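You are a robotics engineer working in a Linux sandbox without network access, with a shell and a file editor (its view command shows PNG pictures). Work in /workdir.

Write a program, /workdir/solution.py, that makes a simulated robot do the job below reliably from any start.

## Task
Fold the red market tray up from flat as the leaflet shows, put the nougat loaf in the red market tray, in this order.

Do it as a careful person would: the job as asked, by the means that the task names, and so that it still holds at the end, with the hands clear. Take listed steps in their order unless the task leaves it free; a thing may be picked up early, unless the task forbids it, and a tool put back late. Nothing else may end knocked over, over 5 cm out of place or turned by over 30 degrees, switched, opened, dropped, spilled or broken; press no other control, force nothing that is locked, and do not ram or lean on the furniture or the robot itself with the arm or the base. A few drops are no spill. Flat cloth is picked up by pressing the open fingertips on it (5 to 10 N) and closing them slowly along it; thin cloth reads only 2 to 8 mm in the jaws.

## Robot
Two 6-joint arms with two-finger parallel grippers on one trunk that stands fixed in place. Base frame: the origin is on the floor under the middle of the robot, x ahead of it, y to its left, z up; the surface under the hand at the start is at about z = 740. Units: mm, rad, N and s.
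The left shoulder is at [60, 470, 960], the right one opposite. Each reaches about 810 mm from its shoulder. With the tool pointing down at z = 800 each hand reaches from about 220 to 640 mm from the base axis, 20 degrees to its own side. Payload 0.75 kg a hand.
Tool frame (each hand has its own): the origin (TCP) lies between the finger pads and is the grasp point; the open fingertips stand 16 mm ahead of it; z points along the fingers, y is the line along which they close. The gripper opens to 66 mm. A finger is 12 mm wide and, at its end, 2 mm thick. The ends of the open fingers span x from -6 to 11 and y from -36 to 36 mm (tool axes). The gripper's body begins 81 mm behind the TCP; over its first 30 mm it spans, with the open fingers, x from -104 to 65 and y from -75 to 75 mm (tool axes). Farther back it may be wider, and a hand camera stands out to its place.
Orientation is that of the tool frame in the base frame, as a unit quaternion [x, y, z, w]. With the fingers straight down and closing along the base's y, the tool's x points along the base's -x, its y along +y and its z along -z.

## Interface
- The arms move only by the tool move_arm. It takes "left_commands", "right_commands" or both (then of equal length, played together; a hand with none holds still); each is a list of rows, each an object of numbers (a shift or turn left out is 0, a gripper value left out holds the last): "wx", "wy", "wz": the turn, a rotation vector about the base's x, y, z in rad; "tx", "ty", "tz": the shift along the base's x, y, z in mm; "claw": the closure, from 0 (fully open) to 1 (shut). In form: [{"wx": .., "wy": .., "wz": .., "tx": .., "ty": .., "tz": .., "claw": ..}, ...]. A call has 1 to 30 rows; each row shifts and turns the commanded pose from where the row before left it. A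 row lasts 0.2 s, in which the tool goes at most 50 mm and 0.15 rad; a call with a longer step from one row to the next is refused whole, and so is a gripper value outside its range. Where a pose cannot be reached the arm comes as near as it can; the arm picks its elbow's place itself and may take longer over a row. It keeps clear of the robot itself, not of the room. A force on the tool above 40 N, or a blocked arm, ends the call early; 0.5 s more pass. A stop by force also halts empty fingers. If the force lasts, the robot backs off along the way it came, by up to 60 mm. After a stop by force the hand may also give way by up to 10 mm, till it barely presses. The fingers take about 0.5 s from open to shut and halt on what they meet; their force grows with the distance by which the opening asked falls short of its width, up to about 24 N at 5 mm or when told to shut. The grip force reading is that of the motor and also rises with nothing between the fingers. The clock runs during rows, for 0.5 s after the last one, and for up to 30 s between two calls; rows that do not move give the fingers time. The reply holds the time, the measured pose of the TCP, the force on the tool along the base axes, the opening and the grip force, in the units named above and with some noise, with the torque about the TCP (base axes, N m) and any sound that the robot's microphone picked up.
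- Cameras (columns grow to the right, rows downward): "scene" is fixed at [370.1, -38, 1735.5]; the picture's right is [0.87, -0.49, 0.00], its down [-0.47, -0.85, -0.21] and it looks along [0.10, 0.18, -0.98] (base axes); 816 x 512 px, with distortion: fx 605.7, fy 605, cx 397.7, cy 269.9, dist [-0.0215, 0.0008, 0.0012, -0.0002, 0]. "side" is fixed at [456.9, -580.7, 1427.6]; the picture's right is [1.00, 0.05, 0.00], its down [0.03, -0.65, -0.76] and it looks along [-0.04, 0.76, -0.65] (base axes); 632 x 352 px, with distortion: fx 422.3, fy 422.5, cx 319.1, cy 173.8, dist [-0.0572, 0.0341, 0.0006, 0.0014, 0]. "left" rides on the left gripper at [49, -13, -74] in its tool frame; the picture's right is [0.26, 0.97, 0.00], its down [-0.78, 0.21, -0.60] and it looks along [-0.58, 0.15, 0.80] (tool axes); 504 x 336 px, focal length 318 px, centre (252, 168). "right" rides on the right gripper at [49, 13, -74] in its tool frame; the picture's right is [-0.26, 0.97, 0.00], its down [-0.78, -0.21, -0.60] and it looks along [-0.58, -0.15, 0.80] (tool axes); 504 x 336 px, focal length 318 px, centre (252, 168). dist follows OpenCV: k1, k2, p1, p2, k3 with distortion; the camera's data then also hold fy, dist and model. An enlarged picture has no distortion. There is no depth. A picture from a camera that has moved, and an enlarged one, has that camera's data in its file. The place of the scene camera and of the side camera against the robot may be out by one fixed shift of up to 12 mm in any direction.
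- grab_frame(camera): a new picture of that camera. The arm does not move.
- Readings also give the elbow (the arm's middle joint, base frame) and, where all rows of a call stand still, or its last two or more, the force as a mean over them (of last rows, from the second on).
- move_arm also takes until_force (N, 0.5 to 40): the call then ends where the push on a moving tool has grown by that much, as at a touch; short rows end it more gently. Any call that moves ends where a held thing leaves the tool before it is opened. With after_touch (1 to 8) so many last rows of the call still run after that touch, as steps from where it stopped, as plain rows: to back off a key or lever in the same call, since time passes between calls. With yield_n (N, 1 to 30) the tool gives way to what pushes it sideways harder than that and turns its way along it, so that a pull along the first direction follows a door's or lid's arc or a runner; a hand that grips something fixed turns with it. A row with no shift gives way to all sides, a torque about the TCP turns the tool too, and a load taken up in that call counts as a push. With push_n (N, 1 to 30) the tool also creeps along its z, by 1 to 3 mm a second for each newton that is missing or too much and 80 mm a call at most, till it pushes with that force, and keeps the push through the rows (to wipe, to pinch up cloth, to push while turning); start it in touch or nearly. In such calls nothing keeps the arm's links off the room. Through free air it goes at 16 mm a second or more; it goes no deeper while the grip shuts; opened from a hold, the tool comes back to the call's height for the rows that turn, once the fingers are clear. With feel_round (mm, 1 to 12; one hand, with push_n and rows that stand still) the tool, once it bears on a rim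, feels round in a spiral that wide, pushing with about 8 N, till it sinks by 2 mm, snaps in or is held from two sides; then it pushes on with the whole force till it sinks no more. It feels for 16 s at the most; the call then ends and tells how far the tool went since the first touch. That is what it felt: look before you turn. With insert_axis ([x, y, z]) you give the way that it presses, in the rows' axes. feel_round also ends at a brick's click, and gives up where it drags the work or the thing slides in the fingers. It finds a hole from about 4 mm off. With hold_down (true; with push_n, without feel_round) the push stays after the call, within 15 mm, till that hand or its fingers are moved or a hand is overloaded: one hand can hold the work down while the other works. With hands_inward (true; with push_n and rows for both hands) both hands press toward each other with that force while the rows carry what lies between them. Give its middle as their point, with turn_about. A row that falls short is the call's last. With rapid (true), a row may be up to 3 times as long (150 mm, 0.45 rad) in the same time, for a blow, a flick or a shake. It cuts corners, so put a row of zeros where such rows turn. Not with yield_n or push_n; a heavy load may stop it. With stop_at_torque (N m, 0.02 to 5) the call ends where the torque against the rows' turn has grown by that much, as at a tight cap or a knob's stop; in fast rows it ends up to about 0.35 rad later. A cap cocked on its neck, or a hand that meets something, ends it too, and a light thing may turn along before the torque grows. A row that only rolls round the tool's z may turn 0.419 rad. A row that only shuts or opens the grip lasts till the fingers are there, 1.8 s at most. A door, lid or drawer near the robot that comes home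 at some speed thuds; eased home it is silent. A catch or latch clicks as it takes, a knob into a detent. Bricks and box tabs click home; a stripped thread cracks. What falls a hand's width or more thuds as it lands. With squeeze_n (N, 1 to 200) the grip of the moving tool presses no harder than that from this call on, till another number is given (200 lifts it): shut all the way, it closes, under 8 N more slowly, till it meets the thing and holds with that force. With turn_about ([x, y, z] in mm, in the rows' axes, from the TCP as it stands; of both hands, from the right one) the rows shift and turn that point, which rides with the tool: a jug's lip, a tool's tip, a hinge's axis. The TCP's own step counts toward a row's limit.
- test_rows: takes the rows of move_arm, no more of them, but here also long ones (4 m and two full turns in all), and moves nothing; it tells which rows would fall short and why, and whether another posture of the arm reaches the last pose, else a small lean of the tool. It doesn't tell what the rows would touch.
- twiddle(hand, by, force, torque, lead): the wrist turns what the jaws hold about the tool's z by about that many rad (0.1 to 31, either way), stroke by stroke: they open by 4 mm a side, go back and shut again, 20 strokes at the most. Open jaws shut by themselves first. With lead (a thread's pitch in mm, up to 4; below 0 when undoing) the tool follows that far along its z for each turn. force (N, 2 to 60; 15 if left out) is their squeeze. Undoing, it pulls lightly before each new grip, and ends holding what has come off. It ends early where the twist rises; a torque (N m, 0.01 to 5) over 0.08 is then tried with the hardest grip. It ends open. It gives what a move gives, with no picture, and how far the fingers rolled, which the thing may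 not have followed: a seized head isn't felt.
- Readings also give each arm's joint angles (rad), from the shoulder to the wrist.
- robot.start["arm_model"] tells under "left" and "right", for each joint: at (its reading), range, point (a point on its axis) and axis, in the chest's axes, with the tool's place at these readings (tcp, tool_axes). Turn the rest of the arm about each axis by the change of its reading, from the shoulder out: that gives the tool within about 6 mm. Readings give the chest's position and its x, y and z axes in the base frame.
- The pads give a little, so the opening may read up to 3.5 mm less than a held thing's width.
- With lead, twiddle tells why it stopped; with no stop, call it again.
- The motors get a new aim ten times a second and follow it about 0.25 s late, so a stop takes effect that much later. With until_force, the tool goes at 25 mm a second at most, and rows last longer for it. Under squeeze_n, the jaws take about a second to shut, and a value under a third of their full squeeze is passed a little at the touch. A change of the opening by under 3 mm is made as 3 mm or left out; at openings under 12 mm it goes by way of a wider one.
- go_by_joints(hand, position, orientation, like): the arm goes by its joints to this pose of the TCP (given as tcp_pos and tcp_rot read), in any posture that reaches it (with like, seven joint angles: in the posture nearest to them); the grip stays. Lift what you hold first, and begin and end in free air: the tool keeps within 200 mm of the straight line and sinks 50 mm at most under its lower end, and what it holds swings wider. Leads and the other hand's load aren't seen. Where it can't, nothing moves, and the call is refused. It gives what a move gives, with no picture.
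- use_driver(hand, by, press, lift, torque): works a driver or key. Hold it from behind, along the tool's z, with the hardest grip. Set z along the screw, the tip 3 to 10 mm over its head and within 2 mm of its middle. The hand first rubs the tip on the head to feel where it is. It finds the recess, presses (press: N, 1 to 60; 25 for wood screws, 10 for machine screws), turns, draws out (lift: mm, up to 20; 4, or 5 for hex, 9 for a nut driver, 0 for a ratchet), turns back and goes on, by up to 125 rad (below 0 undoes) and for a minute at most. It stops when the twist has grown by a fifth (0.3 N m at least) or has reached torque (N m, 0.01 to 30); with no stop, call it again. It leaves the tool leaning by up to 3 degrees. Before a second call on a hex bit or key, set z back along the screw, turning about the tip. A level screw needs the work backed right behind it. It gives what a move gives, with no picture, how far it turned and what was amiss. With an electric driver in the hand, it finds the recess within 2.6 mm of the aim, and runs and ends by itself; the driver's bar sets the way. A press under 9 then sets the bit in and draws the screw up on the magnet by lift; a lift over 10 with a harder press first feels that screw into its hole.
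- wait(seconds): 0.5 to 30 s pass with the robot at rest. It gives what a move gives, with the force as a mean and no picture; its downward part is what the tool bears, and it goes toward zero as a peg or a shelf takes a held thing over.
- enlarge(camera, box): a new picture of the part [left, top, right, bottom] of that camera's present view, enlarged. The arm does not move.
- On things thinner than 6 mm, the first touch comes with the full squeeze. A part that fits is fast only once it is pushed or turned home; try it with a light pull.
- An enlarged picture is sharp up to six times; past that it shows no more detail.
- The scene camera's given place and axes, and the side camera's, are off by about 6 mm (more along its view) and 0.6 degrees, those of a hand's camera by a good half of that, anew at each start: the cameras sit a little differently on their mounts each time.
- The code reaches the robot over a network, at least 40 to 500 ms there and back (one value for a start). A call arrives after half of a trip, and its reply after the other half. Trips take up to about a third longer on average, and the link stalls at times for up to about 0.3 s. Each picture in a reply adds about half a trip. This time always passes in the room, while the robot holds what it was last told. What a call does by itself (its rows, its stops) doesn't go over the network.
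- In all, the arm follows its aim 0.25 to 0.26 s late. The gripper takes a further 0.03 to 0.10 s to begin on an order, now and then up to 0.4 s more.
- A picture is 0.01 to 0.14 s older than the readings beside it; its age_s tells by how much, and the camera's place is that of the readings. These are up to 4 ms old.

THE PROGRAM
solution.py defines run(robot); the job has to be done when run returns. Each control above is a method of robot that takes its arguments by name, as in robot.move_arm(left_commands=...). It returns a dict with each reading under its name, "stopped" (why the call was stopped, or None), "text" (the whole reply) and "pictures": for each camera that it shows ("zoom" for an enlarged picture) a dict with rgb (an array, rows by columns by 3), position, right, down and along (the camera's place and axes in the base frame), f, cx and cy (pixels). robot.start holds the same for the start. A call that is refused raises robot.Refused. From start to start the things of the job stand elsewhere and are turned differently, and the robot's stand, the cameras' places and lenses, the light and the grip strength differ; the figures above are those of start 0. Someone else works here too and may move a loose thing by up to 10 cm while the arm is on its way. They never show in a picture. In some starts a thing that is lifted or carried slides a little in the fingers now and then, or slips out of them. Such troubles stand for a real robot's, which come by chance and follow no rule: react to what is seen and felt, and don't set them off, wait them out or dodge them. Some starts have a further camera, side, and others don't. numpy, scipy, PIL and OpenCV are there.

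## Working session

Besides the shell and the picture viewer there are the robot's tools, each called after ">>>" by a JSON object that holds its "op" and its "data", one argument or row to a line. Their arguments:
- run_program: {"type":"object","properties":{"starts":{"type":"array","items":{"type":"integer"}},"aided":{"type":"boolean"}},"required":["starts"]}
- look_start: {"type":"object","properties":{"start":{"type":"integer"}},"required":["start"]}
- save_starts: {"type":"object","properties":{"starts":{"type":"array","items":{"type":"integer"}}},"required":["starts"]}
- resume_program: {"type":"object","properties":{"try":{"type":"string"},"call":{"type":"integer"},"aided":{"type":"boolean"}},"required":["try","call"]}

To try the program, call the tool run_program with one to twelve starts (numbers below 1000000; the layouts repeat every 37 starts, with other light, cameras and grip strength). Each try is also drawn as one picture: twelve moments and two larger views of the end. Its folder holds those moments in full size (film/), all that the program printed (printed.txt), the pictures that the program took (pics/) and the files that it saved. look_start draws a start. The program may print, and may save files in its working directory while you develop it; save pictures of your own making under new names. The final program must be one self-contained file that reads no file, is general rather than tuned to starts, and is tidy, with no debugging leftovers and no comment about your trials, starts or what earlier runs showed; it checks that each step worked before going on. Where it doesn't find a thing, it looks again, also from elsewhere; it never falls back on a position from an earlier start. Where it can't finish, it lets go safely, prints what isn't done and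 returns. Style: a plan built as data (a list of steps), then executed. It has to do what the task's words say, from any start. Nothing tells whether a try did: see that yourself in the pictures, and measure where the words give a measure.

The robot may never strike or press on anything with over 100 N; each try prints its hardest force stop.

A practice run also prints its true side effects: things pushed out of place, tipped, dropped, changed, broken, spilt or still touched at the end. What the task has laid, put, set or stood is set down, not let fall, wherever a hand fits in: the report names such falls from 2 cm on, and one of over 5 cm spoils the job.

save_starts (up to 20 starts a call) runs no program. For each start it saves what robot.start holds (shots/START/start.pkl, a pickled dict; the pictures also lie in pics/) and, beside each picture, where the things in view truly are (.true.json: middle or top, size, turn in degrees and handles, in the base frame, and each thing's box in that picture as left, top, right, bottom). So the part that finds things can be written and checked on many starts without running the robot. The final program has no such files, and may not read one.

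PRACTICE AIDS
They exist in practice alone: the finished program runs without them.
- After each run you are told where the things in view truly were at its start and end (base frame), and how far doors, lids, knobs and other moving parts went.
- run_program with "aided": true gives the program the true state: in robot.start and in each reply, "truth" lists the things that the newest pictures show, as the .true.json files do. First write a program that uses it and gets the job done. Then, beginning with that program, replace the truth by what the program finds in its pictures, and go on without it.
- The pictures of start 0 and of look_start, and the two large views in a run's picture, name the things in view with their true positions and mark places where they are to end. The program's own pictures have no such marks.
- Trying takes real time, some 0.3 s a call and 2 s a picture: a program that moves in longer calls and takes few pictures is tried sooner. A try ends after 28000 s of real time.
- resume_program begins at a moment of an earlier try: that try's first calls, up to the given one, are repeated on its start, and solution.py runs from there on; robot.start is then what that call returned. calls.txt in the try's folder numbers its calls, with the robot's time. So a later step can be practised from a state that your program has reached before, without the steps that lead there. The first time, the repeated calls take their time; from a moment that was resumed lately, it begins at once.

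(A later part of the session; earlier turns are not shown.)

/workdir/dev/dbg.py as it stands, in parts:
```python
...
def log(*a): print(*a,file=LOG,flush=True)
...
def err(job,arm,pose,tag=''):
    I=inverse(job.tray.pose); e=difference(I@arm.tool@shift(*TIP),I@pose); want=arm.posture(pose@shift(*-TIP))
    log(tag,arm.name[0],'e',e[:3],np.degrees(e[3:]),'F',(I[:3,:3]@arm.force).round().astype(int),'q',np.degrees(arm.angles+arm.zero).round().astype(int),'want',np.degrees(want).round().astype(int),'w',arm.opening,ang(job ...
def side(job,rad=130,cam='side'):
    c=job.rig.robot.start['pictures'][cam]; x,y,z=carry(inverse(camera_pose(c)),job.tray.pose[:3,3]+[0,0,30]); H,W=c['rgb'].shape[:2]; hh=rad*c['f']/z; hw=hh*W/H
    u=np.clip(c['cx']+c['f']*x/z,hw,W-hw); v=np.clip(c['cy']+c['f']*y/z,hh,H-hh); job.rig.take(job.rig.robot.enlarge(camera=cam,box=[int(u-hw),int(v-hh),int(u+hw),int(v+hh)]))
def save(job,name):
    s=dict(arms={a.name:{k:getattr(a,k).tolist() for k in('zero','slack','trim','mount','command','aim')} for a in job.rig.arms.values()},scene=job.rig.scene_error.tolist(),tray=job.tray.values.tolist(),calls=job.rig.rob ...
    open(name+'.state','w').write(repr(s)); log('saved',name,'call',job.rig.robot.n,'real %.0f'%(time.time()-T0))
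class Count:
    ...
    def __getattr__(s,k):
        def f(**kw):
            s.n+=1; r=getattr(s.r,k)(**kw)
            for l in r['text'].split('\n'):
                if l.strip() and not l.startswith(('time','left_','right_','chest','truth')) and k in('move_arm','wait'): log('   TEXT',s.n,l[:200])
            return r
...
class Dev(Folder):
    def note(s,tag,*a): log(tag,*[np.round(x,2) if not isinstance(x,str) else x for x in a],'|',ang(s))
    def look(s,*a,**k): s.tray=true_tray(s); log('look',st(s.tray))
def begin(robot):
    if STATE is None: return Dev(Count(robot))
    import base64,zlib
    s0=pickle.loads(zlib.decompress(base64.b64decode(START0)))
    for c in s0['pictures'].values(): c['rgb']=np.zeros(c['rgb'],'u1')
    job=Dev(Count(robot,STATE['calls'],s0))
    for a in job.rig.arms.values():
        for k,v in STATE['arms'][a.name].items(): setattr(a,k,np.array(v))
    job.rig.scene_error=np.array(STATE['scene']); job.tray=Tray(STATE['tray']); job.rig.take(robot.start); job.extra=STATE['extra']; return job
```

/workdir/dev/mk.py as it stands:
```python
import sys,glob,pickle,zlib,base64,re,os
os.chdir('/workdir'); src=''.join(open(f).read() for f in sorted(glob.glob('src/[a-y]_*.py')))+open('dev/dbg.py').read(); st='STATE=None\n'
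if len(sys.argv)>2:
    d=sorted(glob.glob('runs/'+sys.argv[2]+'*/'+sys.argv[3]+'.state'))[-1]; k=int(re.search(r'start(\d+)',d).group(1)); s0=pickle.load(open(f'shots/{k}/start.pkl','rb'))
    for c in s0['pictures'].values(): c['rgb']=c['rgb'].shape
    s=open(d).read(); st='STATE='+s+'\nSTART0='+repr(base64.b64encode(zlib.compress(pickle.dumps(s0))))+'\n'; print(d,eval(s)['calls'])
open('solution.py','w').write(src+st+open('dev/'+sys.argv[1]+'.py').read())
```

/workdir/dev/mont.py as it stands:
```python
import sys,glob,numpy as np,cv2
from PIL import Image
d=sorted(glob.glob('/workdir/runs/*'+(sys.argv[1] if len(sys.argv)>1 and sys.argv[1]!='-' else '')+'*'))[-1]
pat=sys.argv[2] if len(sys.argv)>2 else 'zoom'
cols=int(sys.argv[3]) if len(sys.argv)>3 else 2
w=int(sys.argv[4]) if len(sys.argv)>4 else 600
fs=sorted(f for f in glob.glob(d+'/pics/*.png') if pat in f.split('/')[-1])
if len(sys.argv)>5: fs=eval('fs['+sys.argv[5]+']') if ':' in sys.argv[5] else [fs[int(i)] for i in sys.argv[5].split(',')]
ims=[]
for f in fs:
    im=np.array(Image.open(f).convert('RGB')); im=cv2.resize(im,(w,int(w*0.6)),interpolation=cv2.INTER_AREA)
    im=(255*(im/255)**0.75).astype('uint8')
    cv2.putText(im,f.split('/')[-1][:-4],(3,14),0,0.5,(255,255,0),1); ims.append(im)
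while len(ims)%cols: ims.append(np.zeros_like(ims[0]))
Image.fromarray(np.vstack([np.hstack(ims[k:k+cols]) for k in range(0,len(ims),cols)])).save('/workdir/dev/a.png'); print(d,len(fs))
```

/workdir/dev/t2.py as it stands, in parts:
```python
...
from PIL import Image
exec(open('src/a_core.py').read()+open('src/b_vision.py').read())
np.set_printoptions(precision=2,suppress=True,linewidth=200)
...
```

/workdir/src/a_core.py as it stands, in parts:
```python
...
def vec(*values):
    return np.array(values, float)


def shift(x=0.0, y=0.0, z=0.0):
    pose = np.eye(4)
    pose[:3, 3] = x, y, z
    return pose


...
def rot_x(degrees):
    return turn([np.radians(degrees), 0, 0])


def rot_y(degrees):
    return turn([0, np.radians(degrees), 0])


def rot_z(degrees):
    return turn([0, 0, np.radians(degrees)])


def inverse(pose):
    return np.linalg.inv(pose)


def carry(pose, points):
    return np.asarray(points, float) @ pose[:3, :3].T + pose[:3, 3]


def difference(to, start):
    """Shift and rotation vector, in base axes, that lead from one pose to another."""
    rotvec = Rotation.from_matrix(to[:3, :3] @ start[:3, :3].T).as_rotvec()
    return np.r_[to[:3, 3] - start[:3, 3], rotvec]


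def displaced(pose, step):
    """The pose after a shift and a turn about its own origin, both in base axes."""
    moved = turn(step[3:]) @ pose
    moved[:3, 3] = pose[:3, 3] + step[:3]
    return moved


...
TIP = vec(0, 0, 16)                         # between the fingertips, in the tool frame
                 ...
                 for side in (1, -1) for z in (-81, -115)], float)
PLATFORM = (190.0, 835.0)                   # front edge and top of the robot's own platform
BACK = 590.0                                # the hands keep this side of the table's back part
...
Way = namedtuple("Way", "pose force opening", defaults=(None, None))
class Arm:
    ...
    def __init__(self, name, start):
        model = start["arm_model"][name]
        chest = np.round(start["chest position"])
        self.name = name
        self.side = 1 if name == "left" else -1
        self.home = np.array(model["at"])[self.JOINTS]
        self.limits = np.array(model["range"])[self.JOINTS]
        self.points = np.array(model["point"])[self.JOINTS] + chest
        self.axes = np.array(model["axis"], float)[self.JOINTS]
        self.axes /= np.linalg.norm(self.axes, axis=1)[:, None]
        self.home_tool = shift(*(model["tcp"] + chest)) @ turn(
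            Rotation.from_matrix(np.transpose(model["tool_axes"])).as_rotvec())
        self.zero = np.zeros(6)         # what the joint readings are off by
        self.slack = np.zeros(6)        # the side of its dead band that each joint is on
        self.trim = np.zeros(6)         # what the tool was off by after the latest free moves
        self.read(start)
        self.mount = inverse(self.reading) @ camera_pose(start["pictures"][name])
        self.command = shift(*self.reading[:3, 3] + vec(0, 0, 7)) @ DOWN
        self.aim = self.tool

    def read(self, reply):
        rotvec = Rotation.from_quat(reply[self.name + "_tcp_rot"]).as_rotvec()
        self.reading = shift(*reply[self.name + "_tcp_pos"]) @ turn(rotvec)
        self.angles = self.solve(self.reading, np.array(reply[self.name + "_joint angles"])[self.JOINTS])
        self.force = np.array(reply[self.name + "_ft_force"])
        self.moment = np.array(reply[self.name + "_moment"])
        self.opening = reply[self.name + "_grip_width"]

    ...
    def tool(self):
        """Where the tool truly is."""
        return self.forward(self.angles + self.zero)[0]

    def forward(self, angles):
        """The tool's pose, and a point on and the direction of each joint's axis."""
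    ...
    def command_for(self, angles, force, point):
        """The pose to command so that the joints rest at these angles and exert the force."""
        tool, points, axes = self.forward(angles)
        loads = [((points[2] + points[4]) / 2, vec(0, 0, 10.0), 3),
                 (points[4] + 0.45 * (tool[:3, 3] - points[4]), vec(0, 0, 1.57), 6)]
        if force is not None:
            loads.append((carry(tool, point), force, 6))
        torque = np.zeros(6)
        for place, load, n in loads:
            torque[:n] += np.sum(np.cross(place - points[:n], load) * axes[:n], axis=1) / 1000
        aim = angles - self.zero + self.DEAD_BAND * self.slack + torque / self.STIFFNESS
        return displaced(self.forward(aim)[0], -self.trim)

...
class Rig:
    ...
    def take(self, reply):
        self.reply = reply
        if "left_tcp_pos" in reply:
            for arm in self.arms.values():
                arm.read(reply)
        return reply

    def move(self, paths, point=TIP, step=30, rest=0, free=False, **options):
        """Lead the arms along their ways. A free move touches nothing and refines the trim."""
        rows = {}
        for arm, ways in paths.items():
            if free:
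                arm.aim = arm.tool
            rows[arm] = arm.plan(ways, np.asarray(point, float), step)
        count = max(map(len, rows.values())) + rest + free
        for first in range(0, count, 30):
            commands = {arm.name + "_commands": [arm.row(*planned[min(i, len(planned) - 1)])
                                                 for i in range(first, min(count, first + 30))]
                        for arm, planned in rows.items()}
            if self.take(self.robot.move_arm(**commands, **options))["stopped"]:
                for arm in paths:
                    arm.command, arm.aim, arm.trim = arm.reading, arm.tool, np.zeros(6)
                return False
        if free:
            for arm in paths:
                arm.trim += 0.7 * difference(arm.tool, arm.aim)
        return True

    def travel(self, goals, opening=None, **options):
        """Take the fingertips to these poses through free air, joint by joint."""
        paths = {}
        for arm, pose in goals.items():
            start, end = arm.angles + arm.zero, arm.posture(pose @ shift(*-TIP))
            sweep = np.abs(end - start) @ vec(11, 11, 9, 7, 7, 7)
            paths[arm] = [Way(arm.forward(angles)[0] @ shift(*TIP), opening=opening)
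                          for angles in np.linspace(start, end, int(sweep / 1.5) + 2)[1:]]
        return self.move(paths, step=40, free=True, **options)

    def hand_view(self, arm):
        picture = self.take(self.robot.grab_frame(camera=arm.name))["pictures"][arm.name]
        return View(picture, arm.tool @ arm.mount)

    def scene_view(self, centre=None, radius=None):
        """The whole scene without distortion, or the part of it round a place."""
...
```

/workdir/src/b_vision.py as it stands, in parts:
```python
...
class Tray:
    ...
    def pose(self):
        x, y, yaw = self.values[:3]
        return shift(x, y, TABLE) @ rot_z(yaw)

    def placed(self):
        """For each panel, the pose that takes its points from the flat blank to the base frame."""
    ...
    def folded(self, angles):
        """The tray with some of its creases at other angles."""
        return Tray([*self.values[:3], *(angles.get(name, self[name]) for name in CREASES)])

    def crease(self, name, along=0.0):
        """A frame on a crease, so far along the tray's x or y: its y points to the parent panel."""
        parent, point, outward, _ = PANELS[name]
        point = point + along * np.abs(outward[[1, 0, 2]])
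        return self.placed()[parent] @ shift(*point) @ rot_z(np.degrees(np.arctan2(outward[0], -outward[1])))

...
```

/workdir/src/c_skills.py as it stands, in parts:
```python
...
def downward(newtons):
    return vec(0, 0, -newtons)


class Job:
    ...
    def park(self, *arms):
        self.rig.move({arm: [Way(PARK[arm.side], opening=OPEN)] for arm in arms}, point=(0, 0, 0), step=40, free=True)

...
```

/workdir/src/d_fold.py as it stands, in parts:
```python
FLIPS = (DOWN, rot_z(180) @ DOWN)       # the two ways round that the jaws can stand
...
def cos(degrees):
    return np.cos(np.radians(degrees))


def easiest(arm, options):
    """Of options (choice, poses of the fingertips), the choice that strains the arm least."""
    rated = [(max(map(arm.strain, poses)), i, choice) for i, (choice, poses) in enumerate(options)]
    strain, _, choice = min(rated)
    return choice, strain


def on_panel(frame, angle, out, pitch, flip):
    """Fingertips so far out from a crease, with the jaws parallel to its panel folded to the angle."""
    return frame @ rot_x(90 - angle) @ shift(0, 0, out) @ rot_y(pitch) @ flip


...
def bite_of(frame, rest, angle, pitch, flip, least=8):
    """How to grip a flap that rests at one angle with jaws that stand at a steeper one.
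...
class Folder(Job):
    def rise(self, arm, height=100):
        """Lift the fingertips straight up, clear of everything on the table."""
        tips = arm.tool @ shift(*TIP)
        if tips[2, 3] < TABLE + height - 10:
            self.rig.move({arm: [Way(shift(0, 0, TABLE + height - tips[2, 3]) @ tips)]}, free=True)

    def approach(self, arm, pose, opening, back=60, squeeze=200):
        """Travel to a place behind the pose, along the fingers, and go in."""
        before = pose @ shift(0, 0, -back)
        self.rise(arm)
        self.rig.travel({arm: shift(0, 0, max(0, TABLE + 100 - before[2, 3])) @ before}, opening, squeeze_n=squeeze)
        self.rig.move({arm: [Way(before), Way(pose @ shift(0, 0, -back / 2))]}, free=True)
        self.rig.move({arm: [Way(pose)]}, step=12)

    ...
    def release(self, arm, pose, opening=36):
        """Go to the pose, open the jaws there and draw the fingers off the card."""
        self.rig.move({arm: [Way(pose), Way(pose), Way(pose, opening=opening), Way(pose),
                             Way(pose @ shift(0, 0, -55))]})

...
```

>>> {"op": "resume_program", "data": {
  "try": "runs/034_start1",
  "call": 154,
  "aided": true
}}

```text
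start 1: the program ran to its end; ended at 482 s after 31 calls; force stops 0; side effects: market tray front is still touched; picture: runs/036_start1/film.png
truly, at the start (base frame, mm): red market tray middle [423.0, 8.0, 741.0], turned 100.0 degrees; nougat loaf middle [489.0, -341.0, 757.0], turned -178.0 degrees; red market tray inside top [419.0, 7.0, 742.0], turned 100.0 degrees; red market tray right back ear middle [331.0, 104.0, 741.0], turned to 0.0 degrees (shut 90.0, open 0.0); red market tray right outer wall middle [403.0, 121.0, 741.0], turned to 0.0 degrees (shut 90.0, open 0.0); red market tray right wall top middle [398.0, 146.0, 741.0], turned to -0.0 degrees (shut 90.0, open 0.0); red market tray right inner wall middle [394.0, 171.0, 741.0], turned to -0.0 degrees (shut 90.0, open 0.0); red market tray back wall middle [348.0, -5.0, 741.0], turned to -0.0 degrees (shut 90.0, open 0.0); red market tray right front ear middle [476.0, 130.0, 741.0], turned to 0.0 degrees (shut 90.0, open 0.0); red market tray front wall middle [497.0, 21.0, 741.0], turned to -0.0 degrees (shut 90.0, open 0.0); red market tray left back ear middle [370.0, -114.0, 741.0], turned to 0.0 degrees (shut 90.0, open 0.0); red market tray left inner wall middle [452.0, -155.0, 741.0], turned to -0.0 degrees (shut 90.0, open 0.0); red market tray left wall top middle [448.0, -130.0, 741.0], turned to -0.0 degrees (shut 90.0, open 0.0); red market tray left outer wall middle [443.0, -105.0, 741.0], turned to 0.0 degrees (shut 90.0, open 0.0); red market tray left front ear middle [515.0, -88.0, 741.0], turned to -0.0 degrees (shut 90.0, open 0.0); leaflet middle [714.0, 13.0, 873.0], turned -74.0 degrees
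truly, at the end (base frame, mm): red market tray middle [379.0, 119.0, 741.0], turned -94.0 degrees; nougat loaf middle [489.0, -341.0, 757.0], turned -178.0 degrees; red market tray inside top [383.0, 119.0, 742.0], turned -94.0 degrees; red market tray front wall middle [322.0, 123.0, 764.0], turned to 77.0 degrees (shut 90.0, open 0.0); red market tray right front ear middle [318.0, 13.0, 763.0], turned to 9.7 degrees (shut 90.0, open 0.0); red market tray right outer wall middle [371.0, 5.0, 741.0], turned to 0.7 degrees (shut 90.0, open 0.0); red market tray left front ear middle [350.0, 217.0, 767.0], turned to 71.4 degrees (shut 90.0, open 0.0); red market tray right wall top middle [370.0, -21.0, 742.0], turned to 0.8 degrees (shut 90.0, open 0.0); red market tray left back ear middle [423.0, 210.0, 768.0], turned to 75.7 degrees (shut 90.0, open 0.0); red market tray left outer wall middle [387.0, 233.0, 741.0], turned to 0.6 degrees (shut 90.0, open 0.0); red market tray left wall top middle [389.0, 259.0, 742.0], turned to 1.2 degrees (shut 90.0, open 0.0); red market tray back wall middle [437.0, 115.0, 764.0], turned to 75.0 degrees (shut 90.0, open 0.0); red market tray right back ear middle [429.0, 5.0, 762.0], turned to 0.3 degrees (shut 90.0, open 0.0); red market tray right inner wall middle [368.0, -46.0, 742.0], turned to 0.3 degrees (shut 90.0, open 0.0); red market tray left inner wall middle [391.0, 284.0, 743.0], turned to 0.7 degrees (shut 90.0, open 0.0); leaflet middle [714.0, 14.0, 873.0], turned -74.0 degrees
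truly, parts that move: red market tray right back ear turns from 90 (shut) to 0 (open) degrees: 0 at the start, 0 to 0.4 on the way, 0.3 at the end; red market tray right outer wall turns from 90 (shut) to 0 (open) degrees: 0 at the start, -0.2 to 0.7 on the way, 0.7 at the end; red market tray right wall top turns from 90 (shut) to 0 (open) degrees: -0 at the start, -0 to 1.3 on the way, 0.8 at the end; red market tray right inner wall turns from 90 (shut) to 0 (open) degrees: -0 at the start, -0 to 0.4 on the way, 0.3 at the end; red market tray back wall turns from 90 (shut) to 0 (open) degrees: -0 at the start, -0 to 85.1 on the way, 75 at the end; red market tray right front ear turns from 90 (shut) to 0 (open) degrees: 0 at the start, 0 to 10.6 on the way, 9.7 at the end; red market tray front wall turns from 90 (shut) to 0 (open) degrees: -0 at the start, -0 to 122.8 on the way, 77 at the end; red market tray left back ear turns from 90 (shut) to 0 (open) degrees: 0 at the start, 0 to 131.6 on the way, 75.7 at the end
```

```bash
cd /workdir; dev/L | cut -c1-260 | awk '!/TEXT/ || !seen[substr($0,12,30)]++'
```

```text
runs/036_start1/
look @361,127/-91 w+=74 e-+=5 w-=62
bend 1.21 24.6 | @361,127/-91 w+=74 e-+=5 w-=62
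   TEXT 155 left joints allow a turn about the tool's z of: [2.269, -3.665]
shut 0.8 [-1.8  3.2 -1.7] | @361,126/-92 w+=74 e-+=5 w-=74 e+-=11
bent l e [0.4 1.6 2.1] [ 5.8 18.3 -2.3] F [-3 -4  3] q [ 42  52  71  10  94 -47] want [ 35  49  79  22  87 -64] w 1.1 @378,132/-83 w+=74 e-+=5 w-=123 tilt1
look @367,125/-91 w+=74 e-+=5 w-=77 e+-=10
hold 1.0 -1 [-0.1  0.9  0.4] | @367,125/-91 w+=74 e-+=5 w-=77 e+-=10
   TEXT 163 right joints allow a turn about the tool's z of: [0.524, -5.411]
look @372,125/-91 w+=74 e-+=5 w-=77 e+-=10
ear 0.2 | @372,125/-91 w+=74 e-+=5 w-=77 e+-=10
tucked l e [-2.2  3.4  3.5] [-5.9 10.9 -0.6] F [-5 -3  3] q [40 43 81 -2 71 81] want [38 36 94  3 53 76] w 2.4 @374,123/-92 w+=82 e-+=132 w-=77 e+-=10
look @373,124/-91 w+=75 e-+=76 w-=77 e+-=10
 r e [-1.1  0.6 -0.9] [-0.   0.3  0.1] F [0 0 8] q [ 66  46  79  -3  27 156] want [ 66  46  79  -3  27 156] w 0.8 @373,124/-91 w+=75 e-+=76 w-=77 e+-=10
ear 0.9 | @373,124/-91 w+=75 e-+=76 w-=77 e+-=10
tucked l e [-0.2 11.8  1.1] [15.4 -4.7  1. ] F [ 1 -2  7] q [ 49  24 122 -33  21  37] want [ 46  27 111  -4  39   7] w 0.8 @383,115/-97 w+=75 e-+=76 w-=77 e+-=10 e--=124
look @379,119/-94 w+=75 e-+=76 w-=77 e+-=10 e--=71
 r e [ 0.6  5.3 -1.2] [-0.6  0.6 -1.4] F [-1  0  8] q [ 66  46  79  -2  27 157] want [ 66  46  79  -3  27 156] w 0.8 @379,119/-94 w+=75 e-+=76 w-=77 e+-=10 e--=71
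saved ears call 185 real 73
```

```bash
cd /workdir
python3 - <<'E'
s=open('src/a_core.py').read()
s=s.replace("        self.trim = np.zeros(6)         # what the tool was off by after the latest free moves\n","")
s=s.replace("return displaced(self.forward(aim)[0], -self.trim)","return self.forward(aim)[0]")
s=s.replace("arm.command, arm.aim, arm.trim = arm.reading, arm.tool, np.zeros(6)","arm.command, arm.aim = arm.reading, arm.tool")
s=s.replace("""                arm.trim += 0.7 * difference(arm.tool, arm.aim)""","""                miss = difference(arm.tool, arm.aim)
                far = np.linalg.norm(miss[:3]) > 8 or np.linalg.norm(miss[3:]) > 0.04
                arm.command = displaced(arm.command, miss * (1 if far else 0.7))""")
s=s.replace("A free move touches nothing and refines the trim.","A free move touches nothing, so it shows what the command is off by.")
s=s.replace('''    def travel(self''','''    def follow(self, arm, ways, tries=2, within=2.0):
        """Lead the fingertips along ways that meet resistance, making up for the arm's give."""
        bias = np.zeros(6)
        for way in ways:
            for _ in range(tries):
                if not self.move({arm: [way._replace(pose=displaced(way.pose, bias))]}, step=15):
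                    return False
                miss = difference(way.pose, arm.tool @ shift(*TIP))
                bias = np.clip(bias + 0.8 * miss, -GIVE, GIVE)
                yield way, miss
                if np.linalg.norm(miss[:3]) < within:
                    break

    def travel(self''')
s=s.replace("PLATFORM = ","GIVE = vec(40, 40, 8, 0.12, 0.12, 0.12)     # the most that a command may lead the tool by\nPLATFORM = ",1)
open('src/a_core.py','w').write(s)
s=open('dev/dbg.py').read()
s=s.replace("('zero','slack','trim','mount','command','aim')","('zero','slack','mount','command','aim')")
s=s.replace("setattr(a,k,np.array(v))\n","setattr(a,k,np.array(v))\n        if hasattr(a,'trim'): a.command=displaced(a.command,a.trim)\n")
s=s.replace("'chest','truth')","'chest','truth','left joints allow','right joints allow')")
open('dev/dbg.py','w').write(s)
E
cat > dev/e22.py <<'E'
def lift_flap(job,arm,holder,grip,end):
    rig=job.rig; inner=('inner',end); tray=job.tray.folded({('outer',end):0,('top',end):0,inner:0})
    def options():
        for flip in FLIPS:
            bite=bite_of(tray.crease(inner),20,50,0,flip)
            path=[on_panel(tray.folded({('outer',end):a,('top',end):d/2}).crease(inner),d/2,bite.out,0,flip) for a,d in zip(np.linspace(5,94,12),np.linspace(45,20,12))]
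            yield (bite,path),[bite.entry,path[6],path[-1]]
    (bite,path),strain=easiest(arm,options()); job.note('flap',strain,bite.out,bite.opening)
    rig.move({holder:[Way(grip),Way(shift(0,0,22)@grip)]},step=10); err(job,holder,shift(0,0,22)@grip,'lifted')
    job.approach(arm,bite.entry,bite.opening); err(job,arm,bite.entry,'entry'); side(job,170)
    rig.move({holder:[Way(shift(0,0,11)@grip),Way(grip),Way(grip,downward(5))],arm:[Way(bite.entry),Way(bite.touch),Way(bite.touch),Way(bite.touch),Way(bite.shut),Way(bite.shut,opening=0)]},rest=2); err(job,arm,bite.shut,'shut')
    for k in (4,8,12):
        rig.move({arm:[Way(p) for p in path[k-4:k]]}); err(job,arm,path[k-1],'up'); 
    rig.take(rig.robot.wait(seconds=3)); err(job,holder,grip,'holder')
    job.release(arm,path[7],30); job.look()
def run(robot):
    job=begin(robot); rig,arm=job.rig,job.left; job.look(); R=job.right
    for i in range(2): job.park(arm); log(difference(arm.tool,arm.aim))
    grip=R.tool@shift(*TIP)
    lift_flap(job,arm,R,grip,-1); job.extra=[-1,grip.tolist()]
    job.rise(arm,130); side(job,150); job.rig.scene_view(job.tray.pose[:3,3],200); save(job,'flap')
E
python3 dev/mk.py e22 036 ears
```

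```text
runs/036_start1/ears.state 185
```

>>> {"op": "resume_program", "data": {
  "try": "runs/036_start1",
  "call": 185,
  "aided": true
}}

```text
start 1: the program ran to its end; ended at 510 s after 15 calls; force stops 0; side effects: market tray front is still touched; picture: runs/037_start1/film.png
truly, at the start (base frame, mm): red market tray middle [423.0, 8.0, 741.0], turned 100.0 degrees; nougat loaf middle [489.0, -341.0, 757.0], turned -178.0 degrees; red market tray inside top [419.0, 7.0, 742.0], turned 100.0 degrees; red market tray right back ear middle [331.0, 104.0, 741.0], turned to 0.0 degrees (shut 90.0, open 0.0); red market tray right outer wall middle [403.0, 121.0, 741.0], turned to 0.0 degrees (shut 90.0, open 0.0); red market tray right wall top middle [398.0, 146.0, 741.0], turned to -0.0 degrees (shut 90.0, open 0.0); red market tray right inner wall middle [394.0, 171.0, 741.0], turned to -0.0 degrees (shut 90.0, open 0.0); red market tray back wall middle [348.0, -5.0, 741.0], turned to -0.0 degrees (shut 90.0, open 0.0); red market tray right front ear middle [476.0, 130.0, 741.0], turned to 0.0 degrees (shut 90.0, open 0.0); red market tray front wall middle [497.0, 21.0, 741.0], turned to -0.0 degrees (shut 90.0, open 0.0); red market tray left back ear middle [370.0, -114.0, 741.0], turned to 0.0 degrees (shut 90.0, open 0.0); red market tray left inner wall middle [452.0, -155.0, 741.0], turned to -0.0 degrees (shut 90.0, open 0.0); red market tray left wall top middle [448.0, -130.0, 741.0], turned to -0.0 degrees (shut 90.0, open 0.0); red market tray left outer wall middle [443.0, -105.0, 741.0], turned to 0.0 degrees (shut 90.0, open 0.0); red market tray left front ear middle [515.0, -88.0, 741.0], turned to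 -0.0 degrees (shut 90.0, open 0.0); leaflet middle [714.0, 13.0, 873.0], turned -74.0 degrees
truly, at the end (base frame, mm): red market tray middle [381.0, 121.0, 741.0], turned -94.0 degrees; nougat loaf middle [489.0, -341.0, 757.0], turned -178.0 degrees; red market tray inside top [385.0, 120.0, 742.0], turned -94.0 degrees; red market tray front wall middle [323.0, 124.0, 764.0], turned to 77.2 degrees (shut 90.0, open 0.0); red market tray right front ear middle [320.0, 14.0, 763.0], turned to 9.7 degrees (shut 90.0, open 0.0); red market tray left inner wall middle [389.0, 251.0, 803.0], turned to 19.3 degrees (shut 90.0, open 0.0); red market tray right outer wall middle [373.0, 6.0, 741.0], turned to 0.6 degrees (shut 90.0, open 0.0); red market tray left wall top middle [388.0, 243.0, 779.0], turned to 1.4 degrees (shut 90.0, open 0.0); red market tray right wall top middle [372.0, -19.0, 742.0], turned to 0.8 degrees (shut 90.0, open 0.0); red market tray left back ear middle [425.0, 212.0, 769.0], turned to 75.8 degrees (shut 90.0, open 0.0); red market tray left outer wall middle [387.0, 226.0, 759.0], turned to 50.6 degrees (shut 90.0, open 0.0); red market tray left front ear middle [351.0, 216.0, 767.0], turned to 77.0 degrees (shut 90.0, open 0.0); red market tray back wall middle [440.0, 117.0, 764.0], turned to 71.5 degrees (shut 90.0, open 0.0); red market tray right inner wall middle [370.0, -45.0, 742.0], turned to 0.3 degrees (shut 90.0, open 0.0); red market tray right back ear middle [432.0, 6.0, 762.0], turned to 0.3 degrees (shut 90.0, open 0.0); leaflet middle [714.0, 14.0, 873.0], turned -74.0 degrees
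truly, parts that move: red market tray right back ear turns from 90 (shut) to 0 (open) degrees: 0 at the start, 0 to 0.4 on the way, 0.3 at the end; red market tray right outer wall turns from 90 (shut) to 0 (open) degrees: 0 at the start, -0.2 to 0.7 on the way, 0.6 at the end; red market tray right wall top turns from 90 (shut) to 0 (open) degrees: -0 at the start, -0 to 1.3 on the way, 0.8 at the end; red market tray right inner wall turns from 90 (shut) to 0 (open) degrees: -0 at the start, -0 to 0.4 on the way, 0.3 at the end; red market tray back wall turns from 90 (shut) to 0 (open) degrees: -0 at the start, -0 to 85.1 on the way, 71.5 at the end; red market tray right front ear turns from 90 (shut) to 0 (open) degrees: 0 at the start, 0 to 10.6 on the way, 9.7 at the end; red market tray front wall turns from 90 (shut) to 0 (open) degrees: -0 at the start, -0 to 122.8 on the way, 77.2 at the end; red market tray left back ear turns from 90 (shut) to 0 (open) degrees: 0 at the start, 0 to 131.6 on the way, 75.8 at the end
```

```bash
cd /workdir; dev/L | cut -c1-260;  python3 dev/mont.py - zoom 3 500 -3:
```

```text
runs/037_start1/
look @379,119/-94 w+=75 e-+=76 w-=77 e+-=10 e--=71
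[-4.5 -4.6 -1.2 -0.1 -0.   0. ]
[-0.4  3.8 -3.4  0.   0.  -0. ]
flap 0.3 25.28 33.36 | @379,119/-94 w+=75 e-+=76 w-=77 e+-=10 e--=71
lifted r e [-1.3 -0.1 -3. ] [-0.2  0.1  0.2] F [-4  1 -3] q [ 65  44  78  -2  29 156] want [ 66  44  79  -2  29 157] w 0.8 @377,122/-93 w+=75 e-+=76 w-=67 e+-=10 e--=71 tilt10
entry l e [ 0.2  0.3 -0.2] [0.1 0.1 0.1] F [-3 -7  9] q [  7  31 122  64  46 -51] want [  7  31 122  63  46 -51] w 33.5 @378,123/-93 w+=75 e-+=76 w-=67 e+-=10 e--=71 tilt11
shut l e [6.1 4.3 7.7] [ 0.2 -1.4  0.5] F [-2 -9 19] q [  8  32 121  66  46 -51] want [  7  32 121  65  45 -52] w 2.0 @381,120/-94 w+=75 e-+=76 w-=77 e+-=10 e--=71 i-=42
up l e [-1.5  3.4 -0.1] [ 0.1 -0.3  0.4] F [ 0  0 -3] q [ 20  21 118  36  39 -12] want [ 20  21 119  36  39 -11] w 0.8 @381,121/-94 w+=75 e-+=76 w-=77 e+-=10 e--=71 o-=33 t-=6 i-=27
up l e [-1.5  3.1 -1.1] [0.1 0.  0.5] F [-3 -4  0] q [ 36  23 105  -1  52  33] want [ 36  23 106  -1  52  33] w 0.8 @380,121/-94 w+=72 e-+=81 w-=77 e+-=10 e--=83 o-=66 t-=3 i-=21
up l e [-5.7  4.3 -1.5] [0.2 0.4 0.4] F [-7 -5 -1] q [ 48  36  85 -18  77  51] want [ 49  36  85 -17  77  51] w 0.8 @381,120/-94 w+=72 e-+=100 w-=78 e+-=10 e--=105 o-=94 t-=3 i-=18 tilt1
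holder r e [-1.2  1.9  0.3] [ 0.   0.2 -0.5] F [ 3 -1 10] q [ 65  47  78  -3  26 158] want [ 66  46  79  -3  26 157] w 0.8 @381,120/-94 w+=72 e-+=101 w-=78 e+-=10 e--=106 o-=94 t-=3 i-=18 tilt1
look @381,121/-94 w+=72 e-+=76 w-=77 e+-=10 e--=77 o-=51 i-=19
saved flap call 200 real 101
/workdir/runs/037_start1 3
```

View /workdir/dev/a.png

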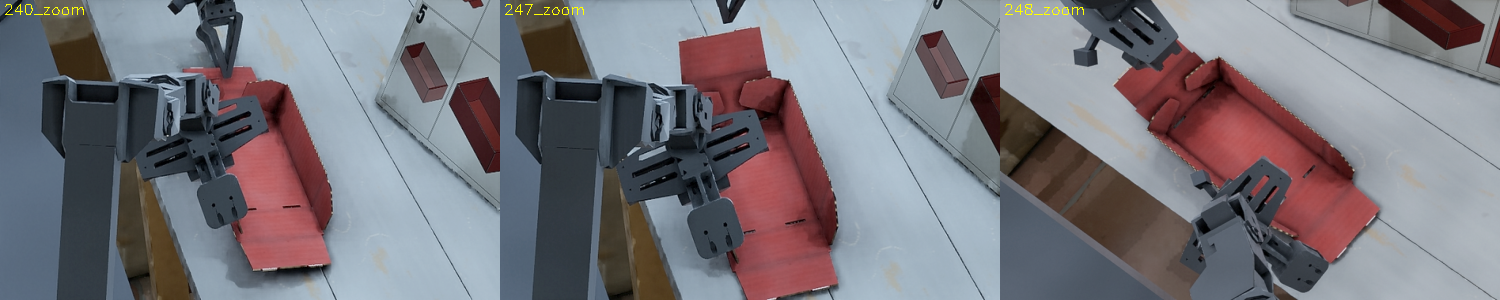

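```bash
cd /workdir
cat > dev/e23.py <<'E'
def roll(job,arm,end):
    rig=job.rig; tray=job.tray; F=tray.pose@rot_z(90-90*end)
    def tips(a,d,lean,w=None,s=28,off=0):
        Q=carry(inverse(F)@tray.folded({('outer',end):a,('top',end):d/2,('inner',end):d/2}).placed()['inner',end],vec(end*(142+s),0,-off))
        if w is None: w=(92.5-Q[0])/cos(lean)
        return F@shift(*Q)@rot_y(lean)@shift(w/2,0,0)@rot_z(90),w
    steps=[(51,20,35,46,28,12),(70,25,35,46),(88,35,33,46),(90,55,30,46),(90,75,28,46),(90,95,25),(90,115,20),(90,135,12),(90,155,5),(90,170,0)]
    def options():
        for flip in FLIPS:
            ways=[Way(p@flip,None,w) for p,w in(tips(*s) for s in steps)]
            yield ways,[w.pose for w in ways]
    ways,strain=easiest(arm,options()); job.note('roll',strain)
    job.approach(arm,ways[0].pose,46)
    for way,miss in rig.follow(arm,ways[1:]):
        err(job,arm,way.pose,'w%.0f'%way.opening)
    side(job,130)
    rig.move({arm:[Way(arm.aim@shift(*TIP),opening=0)]},rest=3); err(job,arm,ways[-1].pose,'squeezed')
    side(job,130)
    p=arm.tool@shift(*TIP); job.release(arm,p,20); job.look()
def run(robot):
    job=begin(robot); rig,arm=job.rig,job.left; job.look(); R=job.right
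    grip=np.array(job.extra[1]); fr=job.tray.crease(('wall',-1)); g2=fr@rot_x(-10)@inverse(fr)@grip
    rig.move({R:[Way(g2,downward(5))]}); job.look()
    roll(job,arm,-1)
    job.rise(arm,130); job.release(R,g2,20); job.look(); side(job,150); job.rig.scene_view(job.tray.pose[:3,3],200); save(job,'end1')
E
python3 dev/mk.py e23 037 flap
```

```text
runs/037_start1/flap.state 200
```

>>> {"op": "resume_program", "data": {
  "try": "runs/037_start1",
  "call": 200,
  "aided": true
}}

```text
start 1: the program ran to its end; ended at 541 s after 23 calls; force stops 0; side effects: none; picture: runs/038_start1/film.png
truly, at the start (base frame, mm): red market tray middle [423.0, 8.0, 741.0], turned 100.0 degrees; nougat loaf middle [489.0, -341.0, 757.0], turned -178.0 degrees; red market tray inside top [419.0, 7.0, 742.0], turned 100.0 degrees; red market tray right back ear middle [331.0, 104.0, 741.0], turned to 0.0 degrees (shut 90.0, open 0.0); red market tray right outer wall middle [403.0, 121.0, 741.0], turned to 0.0 degrees (shut 90.0, open 0.0); red market tray right wall top middle [398.0, 146.0, 741.0], turned to -0.0 degrees (shut 90.0, open 0.0); red market tray right inner wall middle [394.0, 171.0, 741.0], turned to -0.0 degrees (shut 90.0, open 0.0); red market tray back wall middle [348.0, -5.0, 741.0], turned to -0.0 degrees (shut 90.0, open 0.0); red market tray right front ear middle [476.0, 130.0, 741.0], turned to 0.0 degrees (shut 90.0, open 0.0); red market tray front wall middle [497.0, 21.0, 741.0], turned to -0.0 degrees (shut 90.0, open 0.0); red market tray left back ear middle [370.0, -114.0, 741.0], turned to 0.0 degrees (shut 90.0, open 0.0); red market tray left inner wall middle [452.0, -155.0, 741.0], turned to -0.0 degrees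 (shut 90.0, open 0.0); red market tray left wall top middle [448.0, -130.0, 741.0], turned to -0.0 degrees (shut 90.0, open 0.0); red market tray left outer wall middle [443.0, -105.0, 741.0], turned to 0.0 degrees (shut 90.0, open 0.0); red market tray left front ear middle [515.0, -88.0, 741.0], turned to -0.0 degrees (shut 90.0, open 0.0); leaflet middle [714.0, 13.0, 873.0], turned -74.0 degrees
truly, at the end (base frame, mm): red market tray middle [383.0, 122.0, 741.0], turned -94.0 degrees; nougat loaf middle [489.0, -341.0, 757.0], turned -178.0 degrees; red market tray inside top [387.0, 122.0, 742.0], turned -94.0 degrees; red market tray right front ear middle [322.0, 16.0, 763.0], turned to 9.8 degrees (shut 90.0, open 0.0); red market tray left inner wall middle [390.0, 229.0, 798.0], turned to 68.0 degrees (shut 90.0, open 0.0); red market tray front wall middle [325.0, 126.0, 764.0], turned to 76.8 degrees (shut 90.0, open 0.0); red market tray left wall top middle [391.0, 244.0, 779.0], turned to 15.2 degrees (shut 90.0, open 0.0); red market tray right outer wall middle [375.0, 8.0, 741.0], turned to 0.9 degrees (shut 90.0, open 0.0); red market tray left back ear middle [427.0, 214.0, 768.0], turned to 75.8 degrees (shut 90.0, open 0.0); red market tray right wall top middle [373.0, -18.0, 742.0], turned to 0.8 degrees (shut 90.0, open 0.0); red market tray left front ear middle [353.0, 218.0, 767.0], turned to 76.5 degrees (shut 90.0, open 0.0); red market tray left outer wall middle [390.0, 228.0, 759.0], turned to 50.1 degrees (shut 90.0, open 0.0); red market tray right back ear middle [433.0, 8.0, 762.0], turned to 0.3 degrees (shut 90.0, open 0.0); red market tray right inner wall middle [371.0, -43.0, 743.0], turned to 0.3 degrees (shut 90.0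, open 0.0); red market tray back wall middle [442.0, 118.0, 764.0], turned to 72.6 degrees (shut 90.0, open 0.0); leaflet middle [714.0, 14.0, 873.0], turned -74.0 degrees
truly, parts that move: red market tray right back ear turns from 90 (shut) to 0 (open) degrees: 0 at the start, 0 to 0.3 on the way, 0.3 at the end; red market tray right outer wall turns from 90 (shut) to 0 (open) degrees: 0 at the start, 0 to 0.9 on the way, 0.9 at the end; red market tray right wall top turns from 90 (shut) to 0 (open) degrees: -0 at the start, -0 to 0.8 on the way, 0.8 at the end; red market tray right inner wall turns from 90 (shut) to 0 (open) degrees: -0 at the start, -0 to 0.3 on the way, 0.3 at the end; red market tray back wall turns from 90 (shut) to 0 (open) degrees: -0 at the start, -0 to 75 on the way, 72.6 at the end; red market tray right front ear turns from 90 (shut) to 0 (open) degrees: 0 at the start, 0 to 9.8 on the way, 9.8 at the end; red market tray front wall turns from 90 (shut) to 0 (open) degrees: -0 at the start, -0 to 87.5 on the way, 76.8 at the end; red market tray left back ear turns from 90 (shut) to 0 (open) degrees: 0 at the start, 0 to 100.6 on the way, 75.8 at the end
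```

```bash
cd /workdir; dev/L | sed 's/ q \[.*want \[[^]]*\]//' | cut -c1-220;  python3 dev/mont.py - zoom 2 600 -4:
```

```text
runs/038_start1/
look @381,121/-94 w+=72 e-+=76 w-=77 e+-=10 e--=77 o-=51 i-=19
look @380,120/-93 w+=72 e-+=76 w-=86 e+-=10 e--=84 o-=47 i-=19
roll 0.58 | @380,120/-93 w+=72 e-+=76 w-=86 e+-=10 e--=84 o-=47 i-=19
w46 l e [ 2.5  2.  -1.4] [0.  0.2 0.1] F [ 0  0 -4] w 45.8 @379,120/-93 w+=71 e-+=84 w-=87 e+-=10 e--=88 o-=77 t-=2 i-=20
w46 l e [ 0.1  1.  -0.2] [ 0.2  0.  -0.2] F [ 2  5 -3] w 45.8 @379,120/-93 w+=71 e-+=84 w-=87 e+-=10 e--=88 o-=75 t-=2 i-=20
w46 l e [-1.1 -2.4 -0.8] [-0.2 -0.   0.1] F [-1 -4  2] w 45.8 @379,120/-93 w+=71 e-+=91 w-=87 e+-=10 e--=90 o-=90 t-=6 i-=28
w46 l e [-0.7 -1.6 -0.4] [-0.1 -0.   0.1] F [-3 -4  2] w 45.8 @379,120/-93 w+=71 e-+=91 w-=87 e+-=10 e--=90 o-=90 t-=6 i-=28
w46 l e [-1.1  1.7 -0.3] [ 0.  -0.   0.1] F [-2 -5  2] w 45.6 @380,120/-93 w+=71 e-+=92 w-=87 e+-=10 e--=90 o-=91 t-=14 i-=43
w46 l e [-0.8  2.   0.2] [0.1 0.2 0.2] F [ 0  6 -3] w 45.6 @380,120/-93 w+=71 e-+=92 w-=87 e+-=10 e--=90 o-=91 t-=14 i-=43
w46 l e [-0.7  1.5  0.9] [ 0.2 -0.2  0.1] F [-3 -3  3] w 45.8 @380,120/-93 w+=71 e-+=92 w-=87 e+-=10 e--=90 o-=91 t-=19 i-=56
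w37 l e [-0.3 -1.2  0.7] [-0.2 -0.2  0.2] F [-3 -3  3] w 37.0 @380,120/-93 w+=71 e-+=92 w-=87 e+-=10 e--=90 o-=90 t-=19 i-=76
w34 l e [-0.  -0.3 -1.6] [ 0.2  0.4 -0.4] F [-3 -4  3] w 33.9 @380,119/-93 w+=71 e-+=91 w-=87 e+-=10 e--=90 o-=90 t-=13 i-=104
w27 l e [1.3 1.3 1.9] [ 0.1 -0.1 -0.2] F [-3 -1  5] w 28.8 @381,119/-94 w+=71 e-+=91 w-=87 e+-=10 e--=90 o-=90 t-=16 i-=112
   TEXT 215 stopped in row 1 (left hand): the held thing left the tool; the commanded pose is now the measured one
squeezed l e [3.5 2.5 7.6] [  0.2 -11.6  -0.4] F [-1  0 -1] w 18.6 @382,119/-94 w+=72 e-+=90 w-=87 e+-=10 e--=90 o-=90 t-=26 i-=120
look @382,120/-93 w+=73 e-+=76 w-=87 e+-=10 e--=85 o-=51 t-=15 i-=68
look @383,122/-94 w+=73 e-+=76 w-=77 e+-=10 e--=76 o-=50 t-=15 i-=68
saved end1 call 223 real 54
/workdir/runs/038_start1 4
```

View /workdir/dev/a.png

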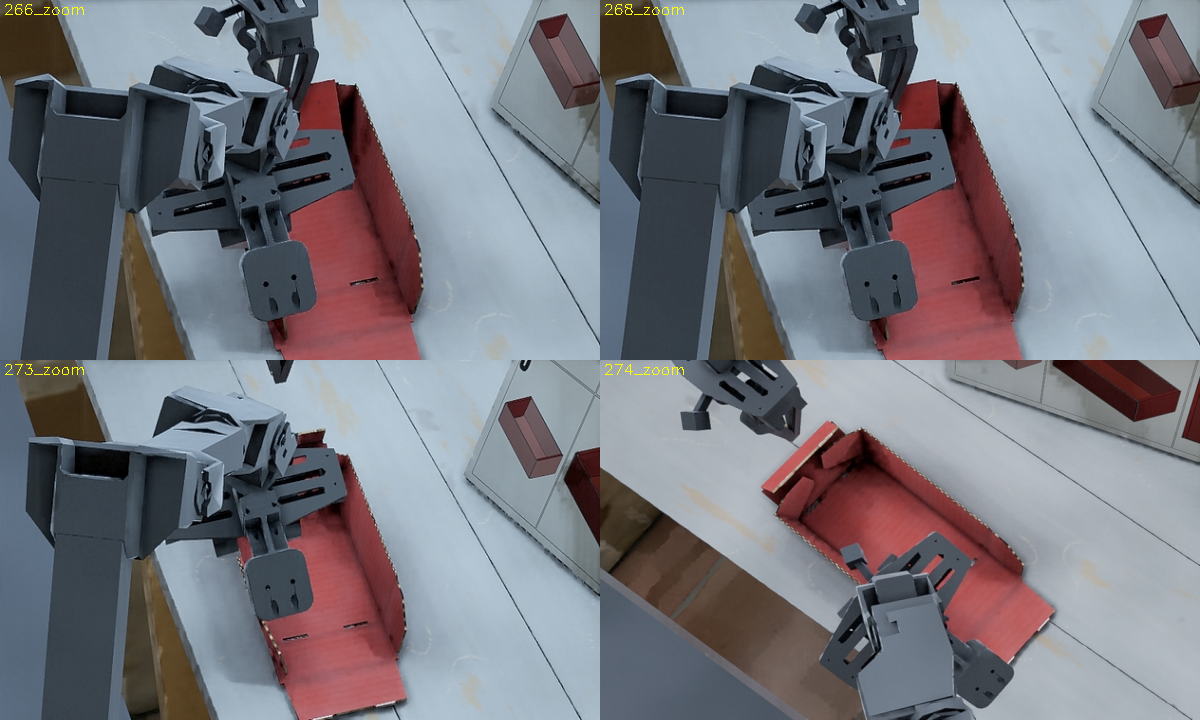

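```bash
cd /workdir
python3 - <<'E'
s=open('src/a_core.py').read()
a=s.index("    def follow(self"); b=s.index("    def travel")
s=s[:a]+'''    def follow(self, arm, ways, tries=2, within=3.0):
        """Lead the fingertips along ways that meet resistance, making up for the arm's give."""
        bias = np.zeros(6)
        for way in ways:
            for _ in range(tries + 1):
                if self.move({arm: [way._replace(pose=displaced(way.pose, bias))]}, step=15):
                    miss = difference(way.pose, arm.tool @ shift(*TIP))
                    bias = np.clip(bias + 0.6 * miss, -GIVE, GIVE)
                    yield way, miss
                    if np.linalg.norm(miss[:3]) < within:
                        break

'''+s[b:]
open('src/a_core.py','w').write(s)
s=open('dev/e23.py').read()
a=s.index("    side(job,130)\n    rig.move")
s=s[:a]+'''    p=ways[-1].pose
    for i in range(2): rig.move({arm:[Way(p,opening=0)]},rest=3); err(job,arm,p,'squeezed')
    job.extra.append(p.tolist()); side(job,100); rig.hand_view(arm); save(job,'squeezed')
def run(robot):
    job=begin(robot); rig,arm=job.rig,job.left; job.look(); R=job.right
    grip=np.array(job.extra[1]); fr=job.tray.crease(('wall',-1)); g2=fr@rot_x(-10)@inverse(fr)@grip
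    rig.move({R:[Way(g2,downward(5))]}); job.look(); job.extra[1]=g2.tolist()
    roll(job,arm,-1)
    p=np.array(job.extra[2]); F=job.tray.pose@rot_z(180)
    for a in (4,8,12):
        q=displaced(p,np.r_[0,0,0,-F[:3,1]*np.radians(a)]); rig.move({arm:[Way(q,downward(a))]},rest=2); err(job,arm,q,'tilt')
    job.release(arm,p,20); job.look()
'''
s=s.replace("(90,170,0)]","(90,170,0),(90,178,0)]")
open('dev/e23.py','w').write(s)
E
python3 dev/mk.py e23 037 flap
```

```text
runs/037_start1/flap.state 200
```

>>> {"op": "resume_program", "data": {
  "try": "runs/037_start1",
  "call": 200,
  "aided": true
}}

```text
start 1: the program ran to its end; ended at 550 s after 29 calls; force stops 0; side effects: market tray front is still touched; picture: runs/039_start1/film.png
truly, at the start (base frame, mm): red market tray middle [423.0, 8.0, 741.0], turned 100.0 degrees; nougat loaf middle [489.0, -341.0, 757.0], turned -178.0 degrees; red market tray inside top [419.0, 7.0, 742.0], turned 100.0 degrees; red market tray right back ear middle [331.0, 104.0, 741.0], turned to 0.0 degrees (shut 90.0, open 0.0); red market tray right outer wall middle [403.0, 121.0, 741.0], turned to 0.0 degrees (shut 90.0, open 0.0); red market tray right wall top middle [398.0, 146.0, 741.0], turned to -0.0 degrees (shut 90.0, open 0.0); red market tray right inner wall middle [394.0, 171.0, 741.0], turned to -0.0 degrees (shut 90.0, open 0.0); red market tray back wall middle [348.0, -5.0, 741.0], turned to -0.0 degrees (shut 90.0, open 0.0); red market tray right front ear middle [476.0, 130.0, 741.0], turned to 0.0 degrees (shut 90.0, open 0.0); red market tray front wall middle [497.0, 21.0, 741.0], turned to -0.0 degrees (shut 90.0, open 0.0); red market tray left back ear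 middle [370.0, -114.0, 741.0], turned to 0.0 degrees (shut 90.0, open 0.0); red market tray left inner wall middle [452.0, -155.0, 741.0], turned to -0.0 degrees (shut 90.0, open 0.0); red market tray left wall top middle [448.0, -130.0, 741.0], turned to -0.0 degrees (shut 90.0, open 0.0); red market tray left outer wall middle [443.0, -105.0, 741.0], turned to 0.0 degrees (shut 90.0, open 0.0); red market tray left front ear middle [515.0, -88.0, 741.0], turned to -0.0 degrees (shut 90.0, open 0.0); leaflet middle [714.0, 13.0, 873.0], turned -74.0 degrees
truly, at the end (base frame, mm): red market tray middle [380.0, 120.0, 741.0], turned -93.0 degrees; nougat loaf middle [489.0, -341.0, 757.0], turned -178.0 degrees; red market tray inside top [384.0, 120.0, 742.0], turned -93.0 degrees; red market tray left inner wall middle [386.0, 219.0, 793.0], turned to 73.2 degrees (shut 90.0, open 0.0); red market tray front wall middle [327.0, 123.0, 765.0], turned to 86.9 degrees (shut 90.0, open 0.0); red market tray right front ear middle [325.0, 12.0, 763.0], turned to 9.8 degrees (shut 90.0, open 0.0); red market tray left wall top middle [387.0, 240.0, 781.0], turned to 31.0 degrees (shut 90.0, open 0.0); red market tray left back ear middle [422.0, 212.0, 768.0], turned to 75.9 degrees (shut 90.0, open 0.0); red market tray left outer wall middle [386.0, 225.0, 760.0], turned to 51.4 degrees (shut 90.0, open 0.0); red market tray left front ear middle [354.0, 212.0, 765.0], turned to 84.7 degrees (shut 90.0, open 0.0); red market tray right outer wall middle [374.0, 6.0, 741.0], turned to 0.4 degrees (shut 90.0, open 0.0); red market tray right wall top middle [373.0, -20.0, 741.0], turned to 0.8 degrees (shut 90.0, open 0.0); red market tray back wall middle [438.0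, 117.0, 764.0], turned to 75.2 degrees (shut 90.0, open 0.0); red market tray right back ear middle [432.0, 6.0, 762.0], turned to 0.3 degrees (shut 90.0, open 0.0); red market tray right inner wall middle [371.0, -45.0, 742.0], turned to 0.3 degrees (shut 90.0, open 0.0); leaflet middle [714.0, 14.0, 873.0], turned -74.0 degrees
truly, parts that move: red market tray right back ear turns from 90 (shut) to 0 (open) degrees: 0 at the start, 0 to 0.3 on the way, 0.3 at the end; red market tray right outer wall turns from 90 (shut) to 0 (open) degrees: 0 at the start, 0 to 0.6 on the way, 0.4 at the end; red market tray right wall top turns from 90 (shut) to 0 (open) degrees: -0 at the start, -0 to 0.8 on the way, 0.8 at the end; red market tray right inner wall turns from 90 (shut) to 0 (open) degrees: -0 at the start, -0 to 0.3 on the way, 0.3 at the end; red market tray back wall turns from 90 (shut) to 0 (open) degrees: -0 at the start, -0 to 79.7 on the way, 75.2 at the end; red market tray right front ear turns from 90 (shut) to 0 (open) degrees: 0 at the start, 0 to 9.8 on the way, 9.8 at the end; red market tray front wall turns from 90 (shut) to 0 (open) degrees: -0 at the start, -0 to 87.2 on the way, 86.9 at the end; red market tray left back ear turns from 90 (shut) to 0 (open) degrees: 0 at the start, 0 to 92.7 on the way, 75.9 at the end
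```

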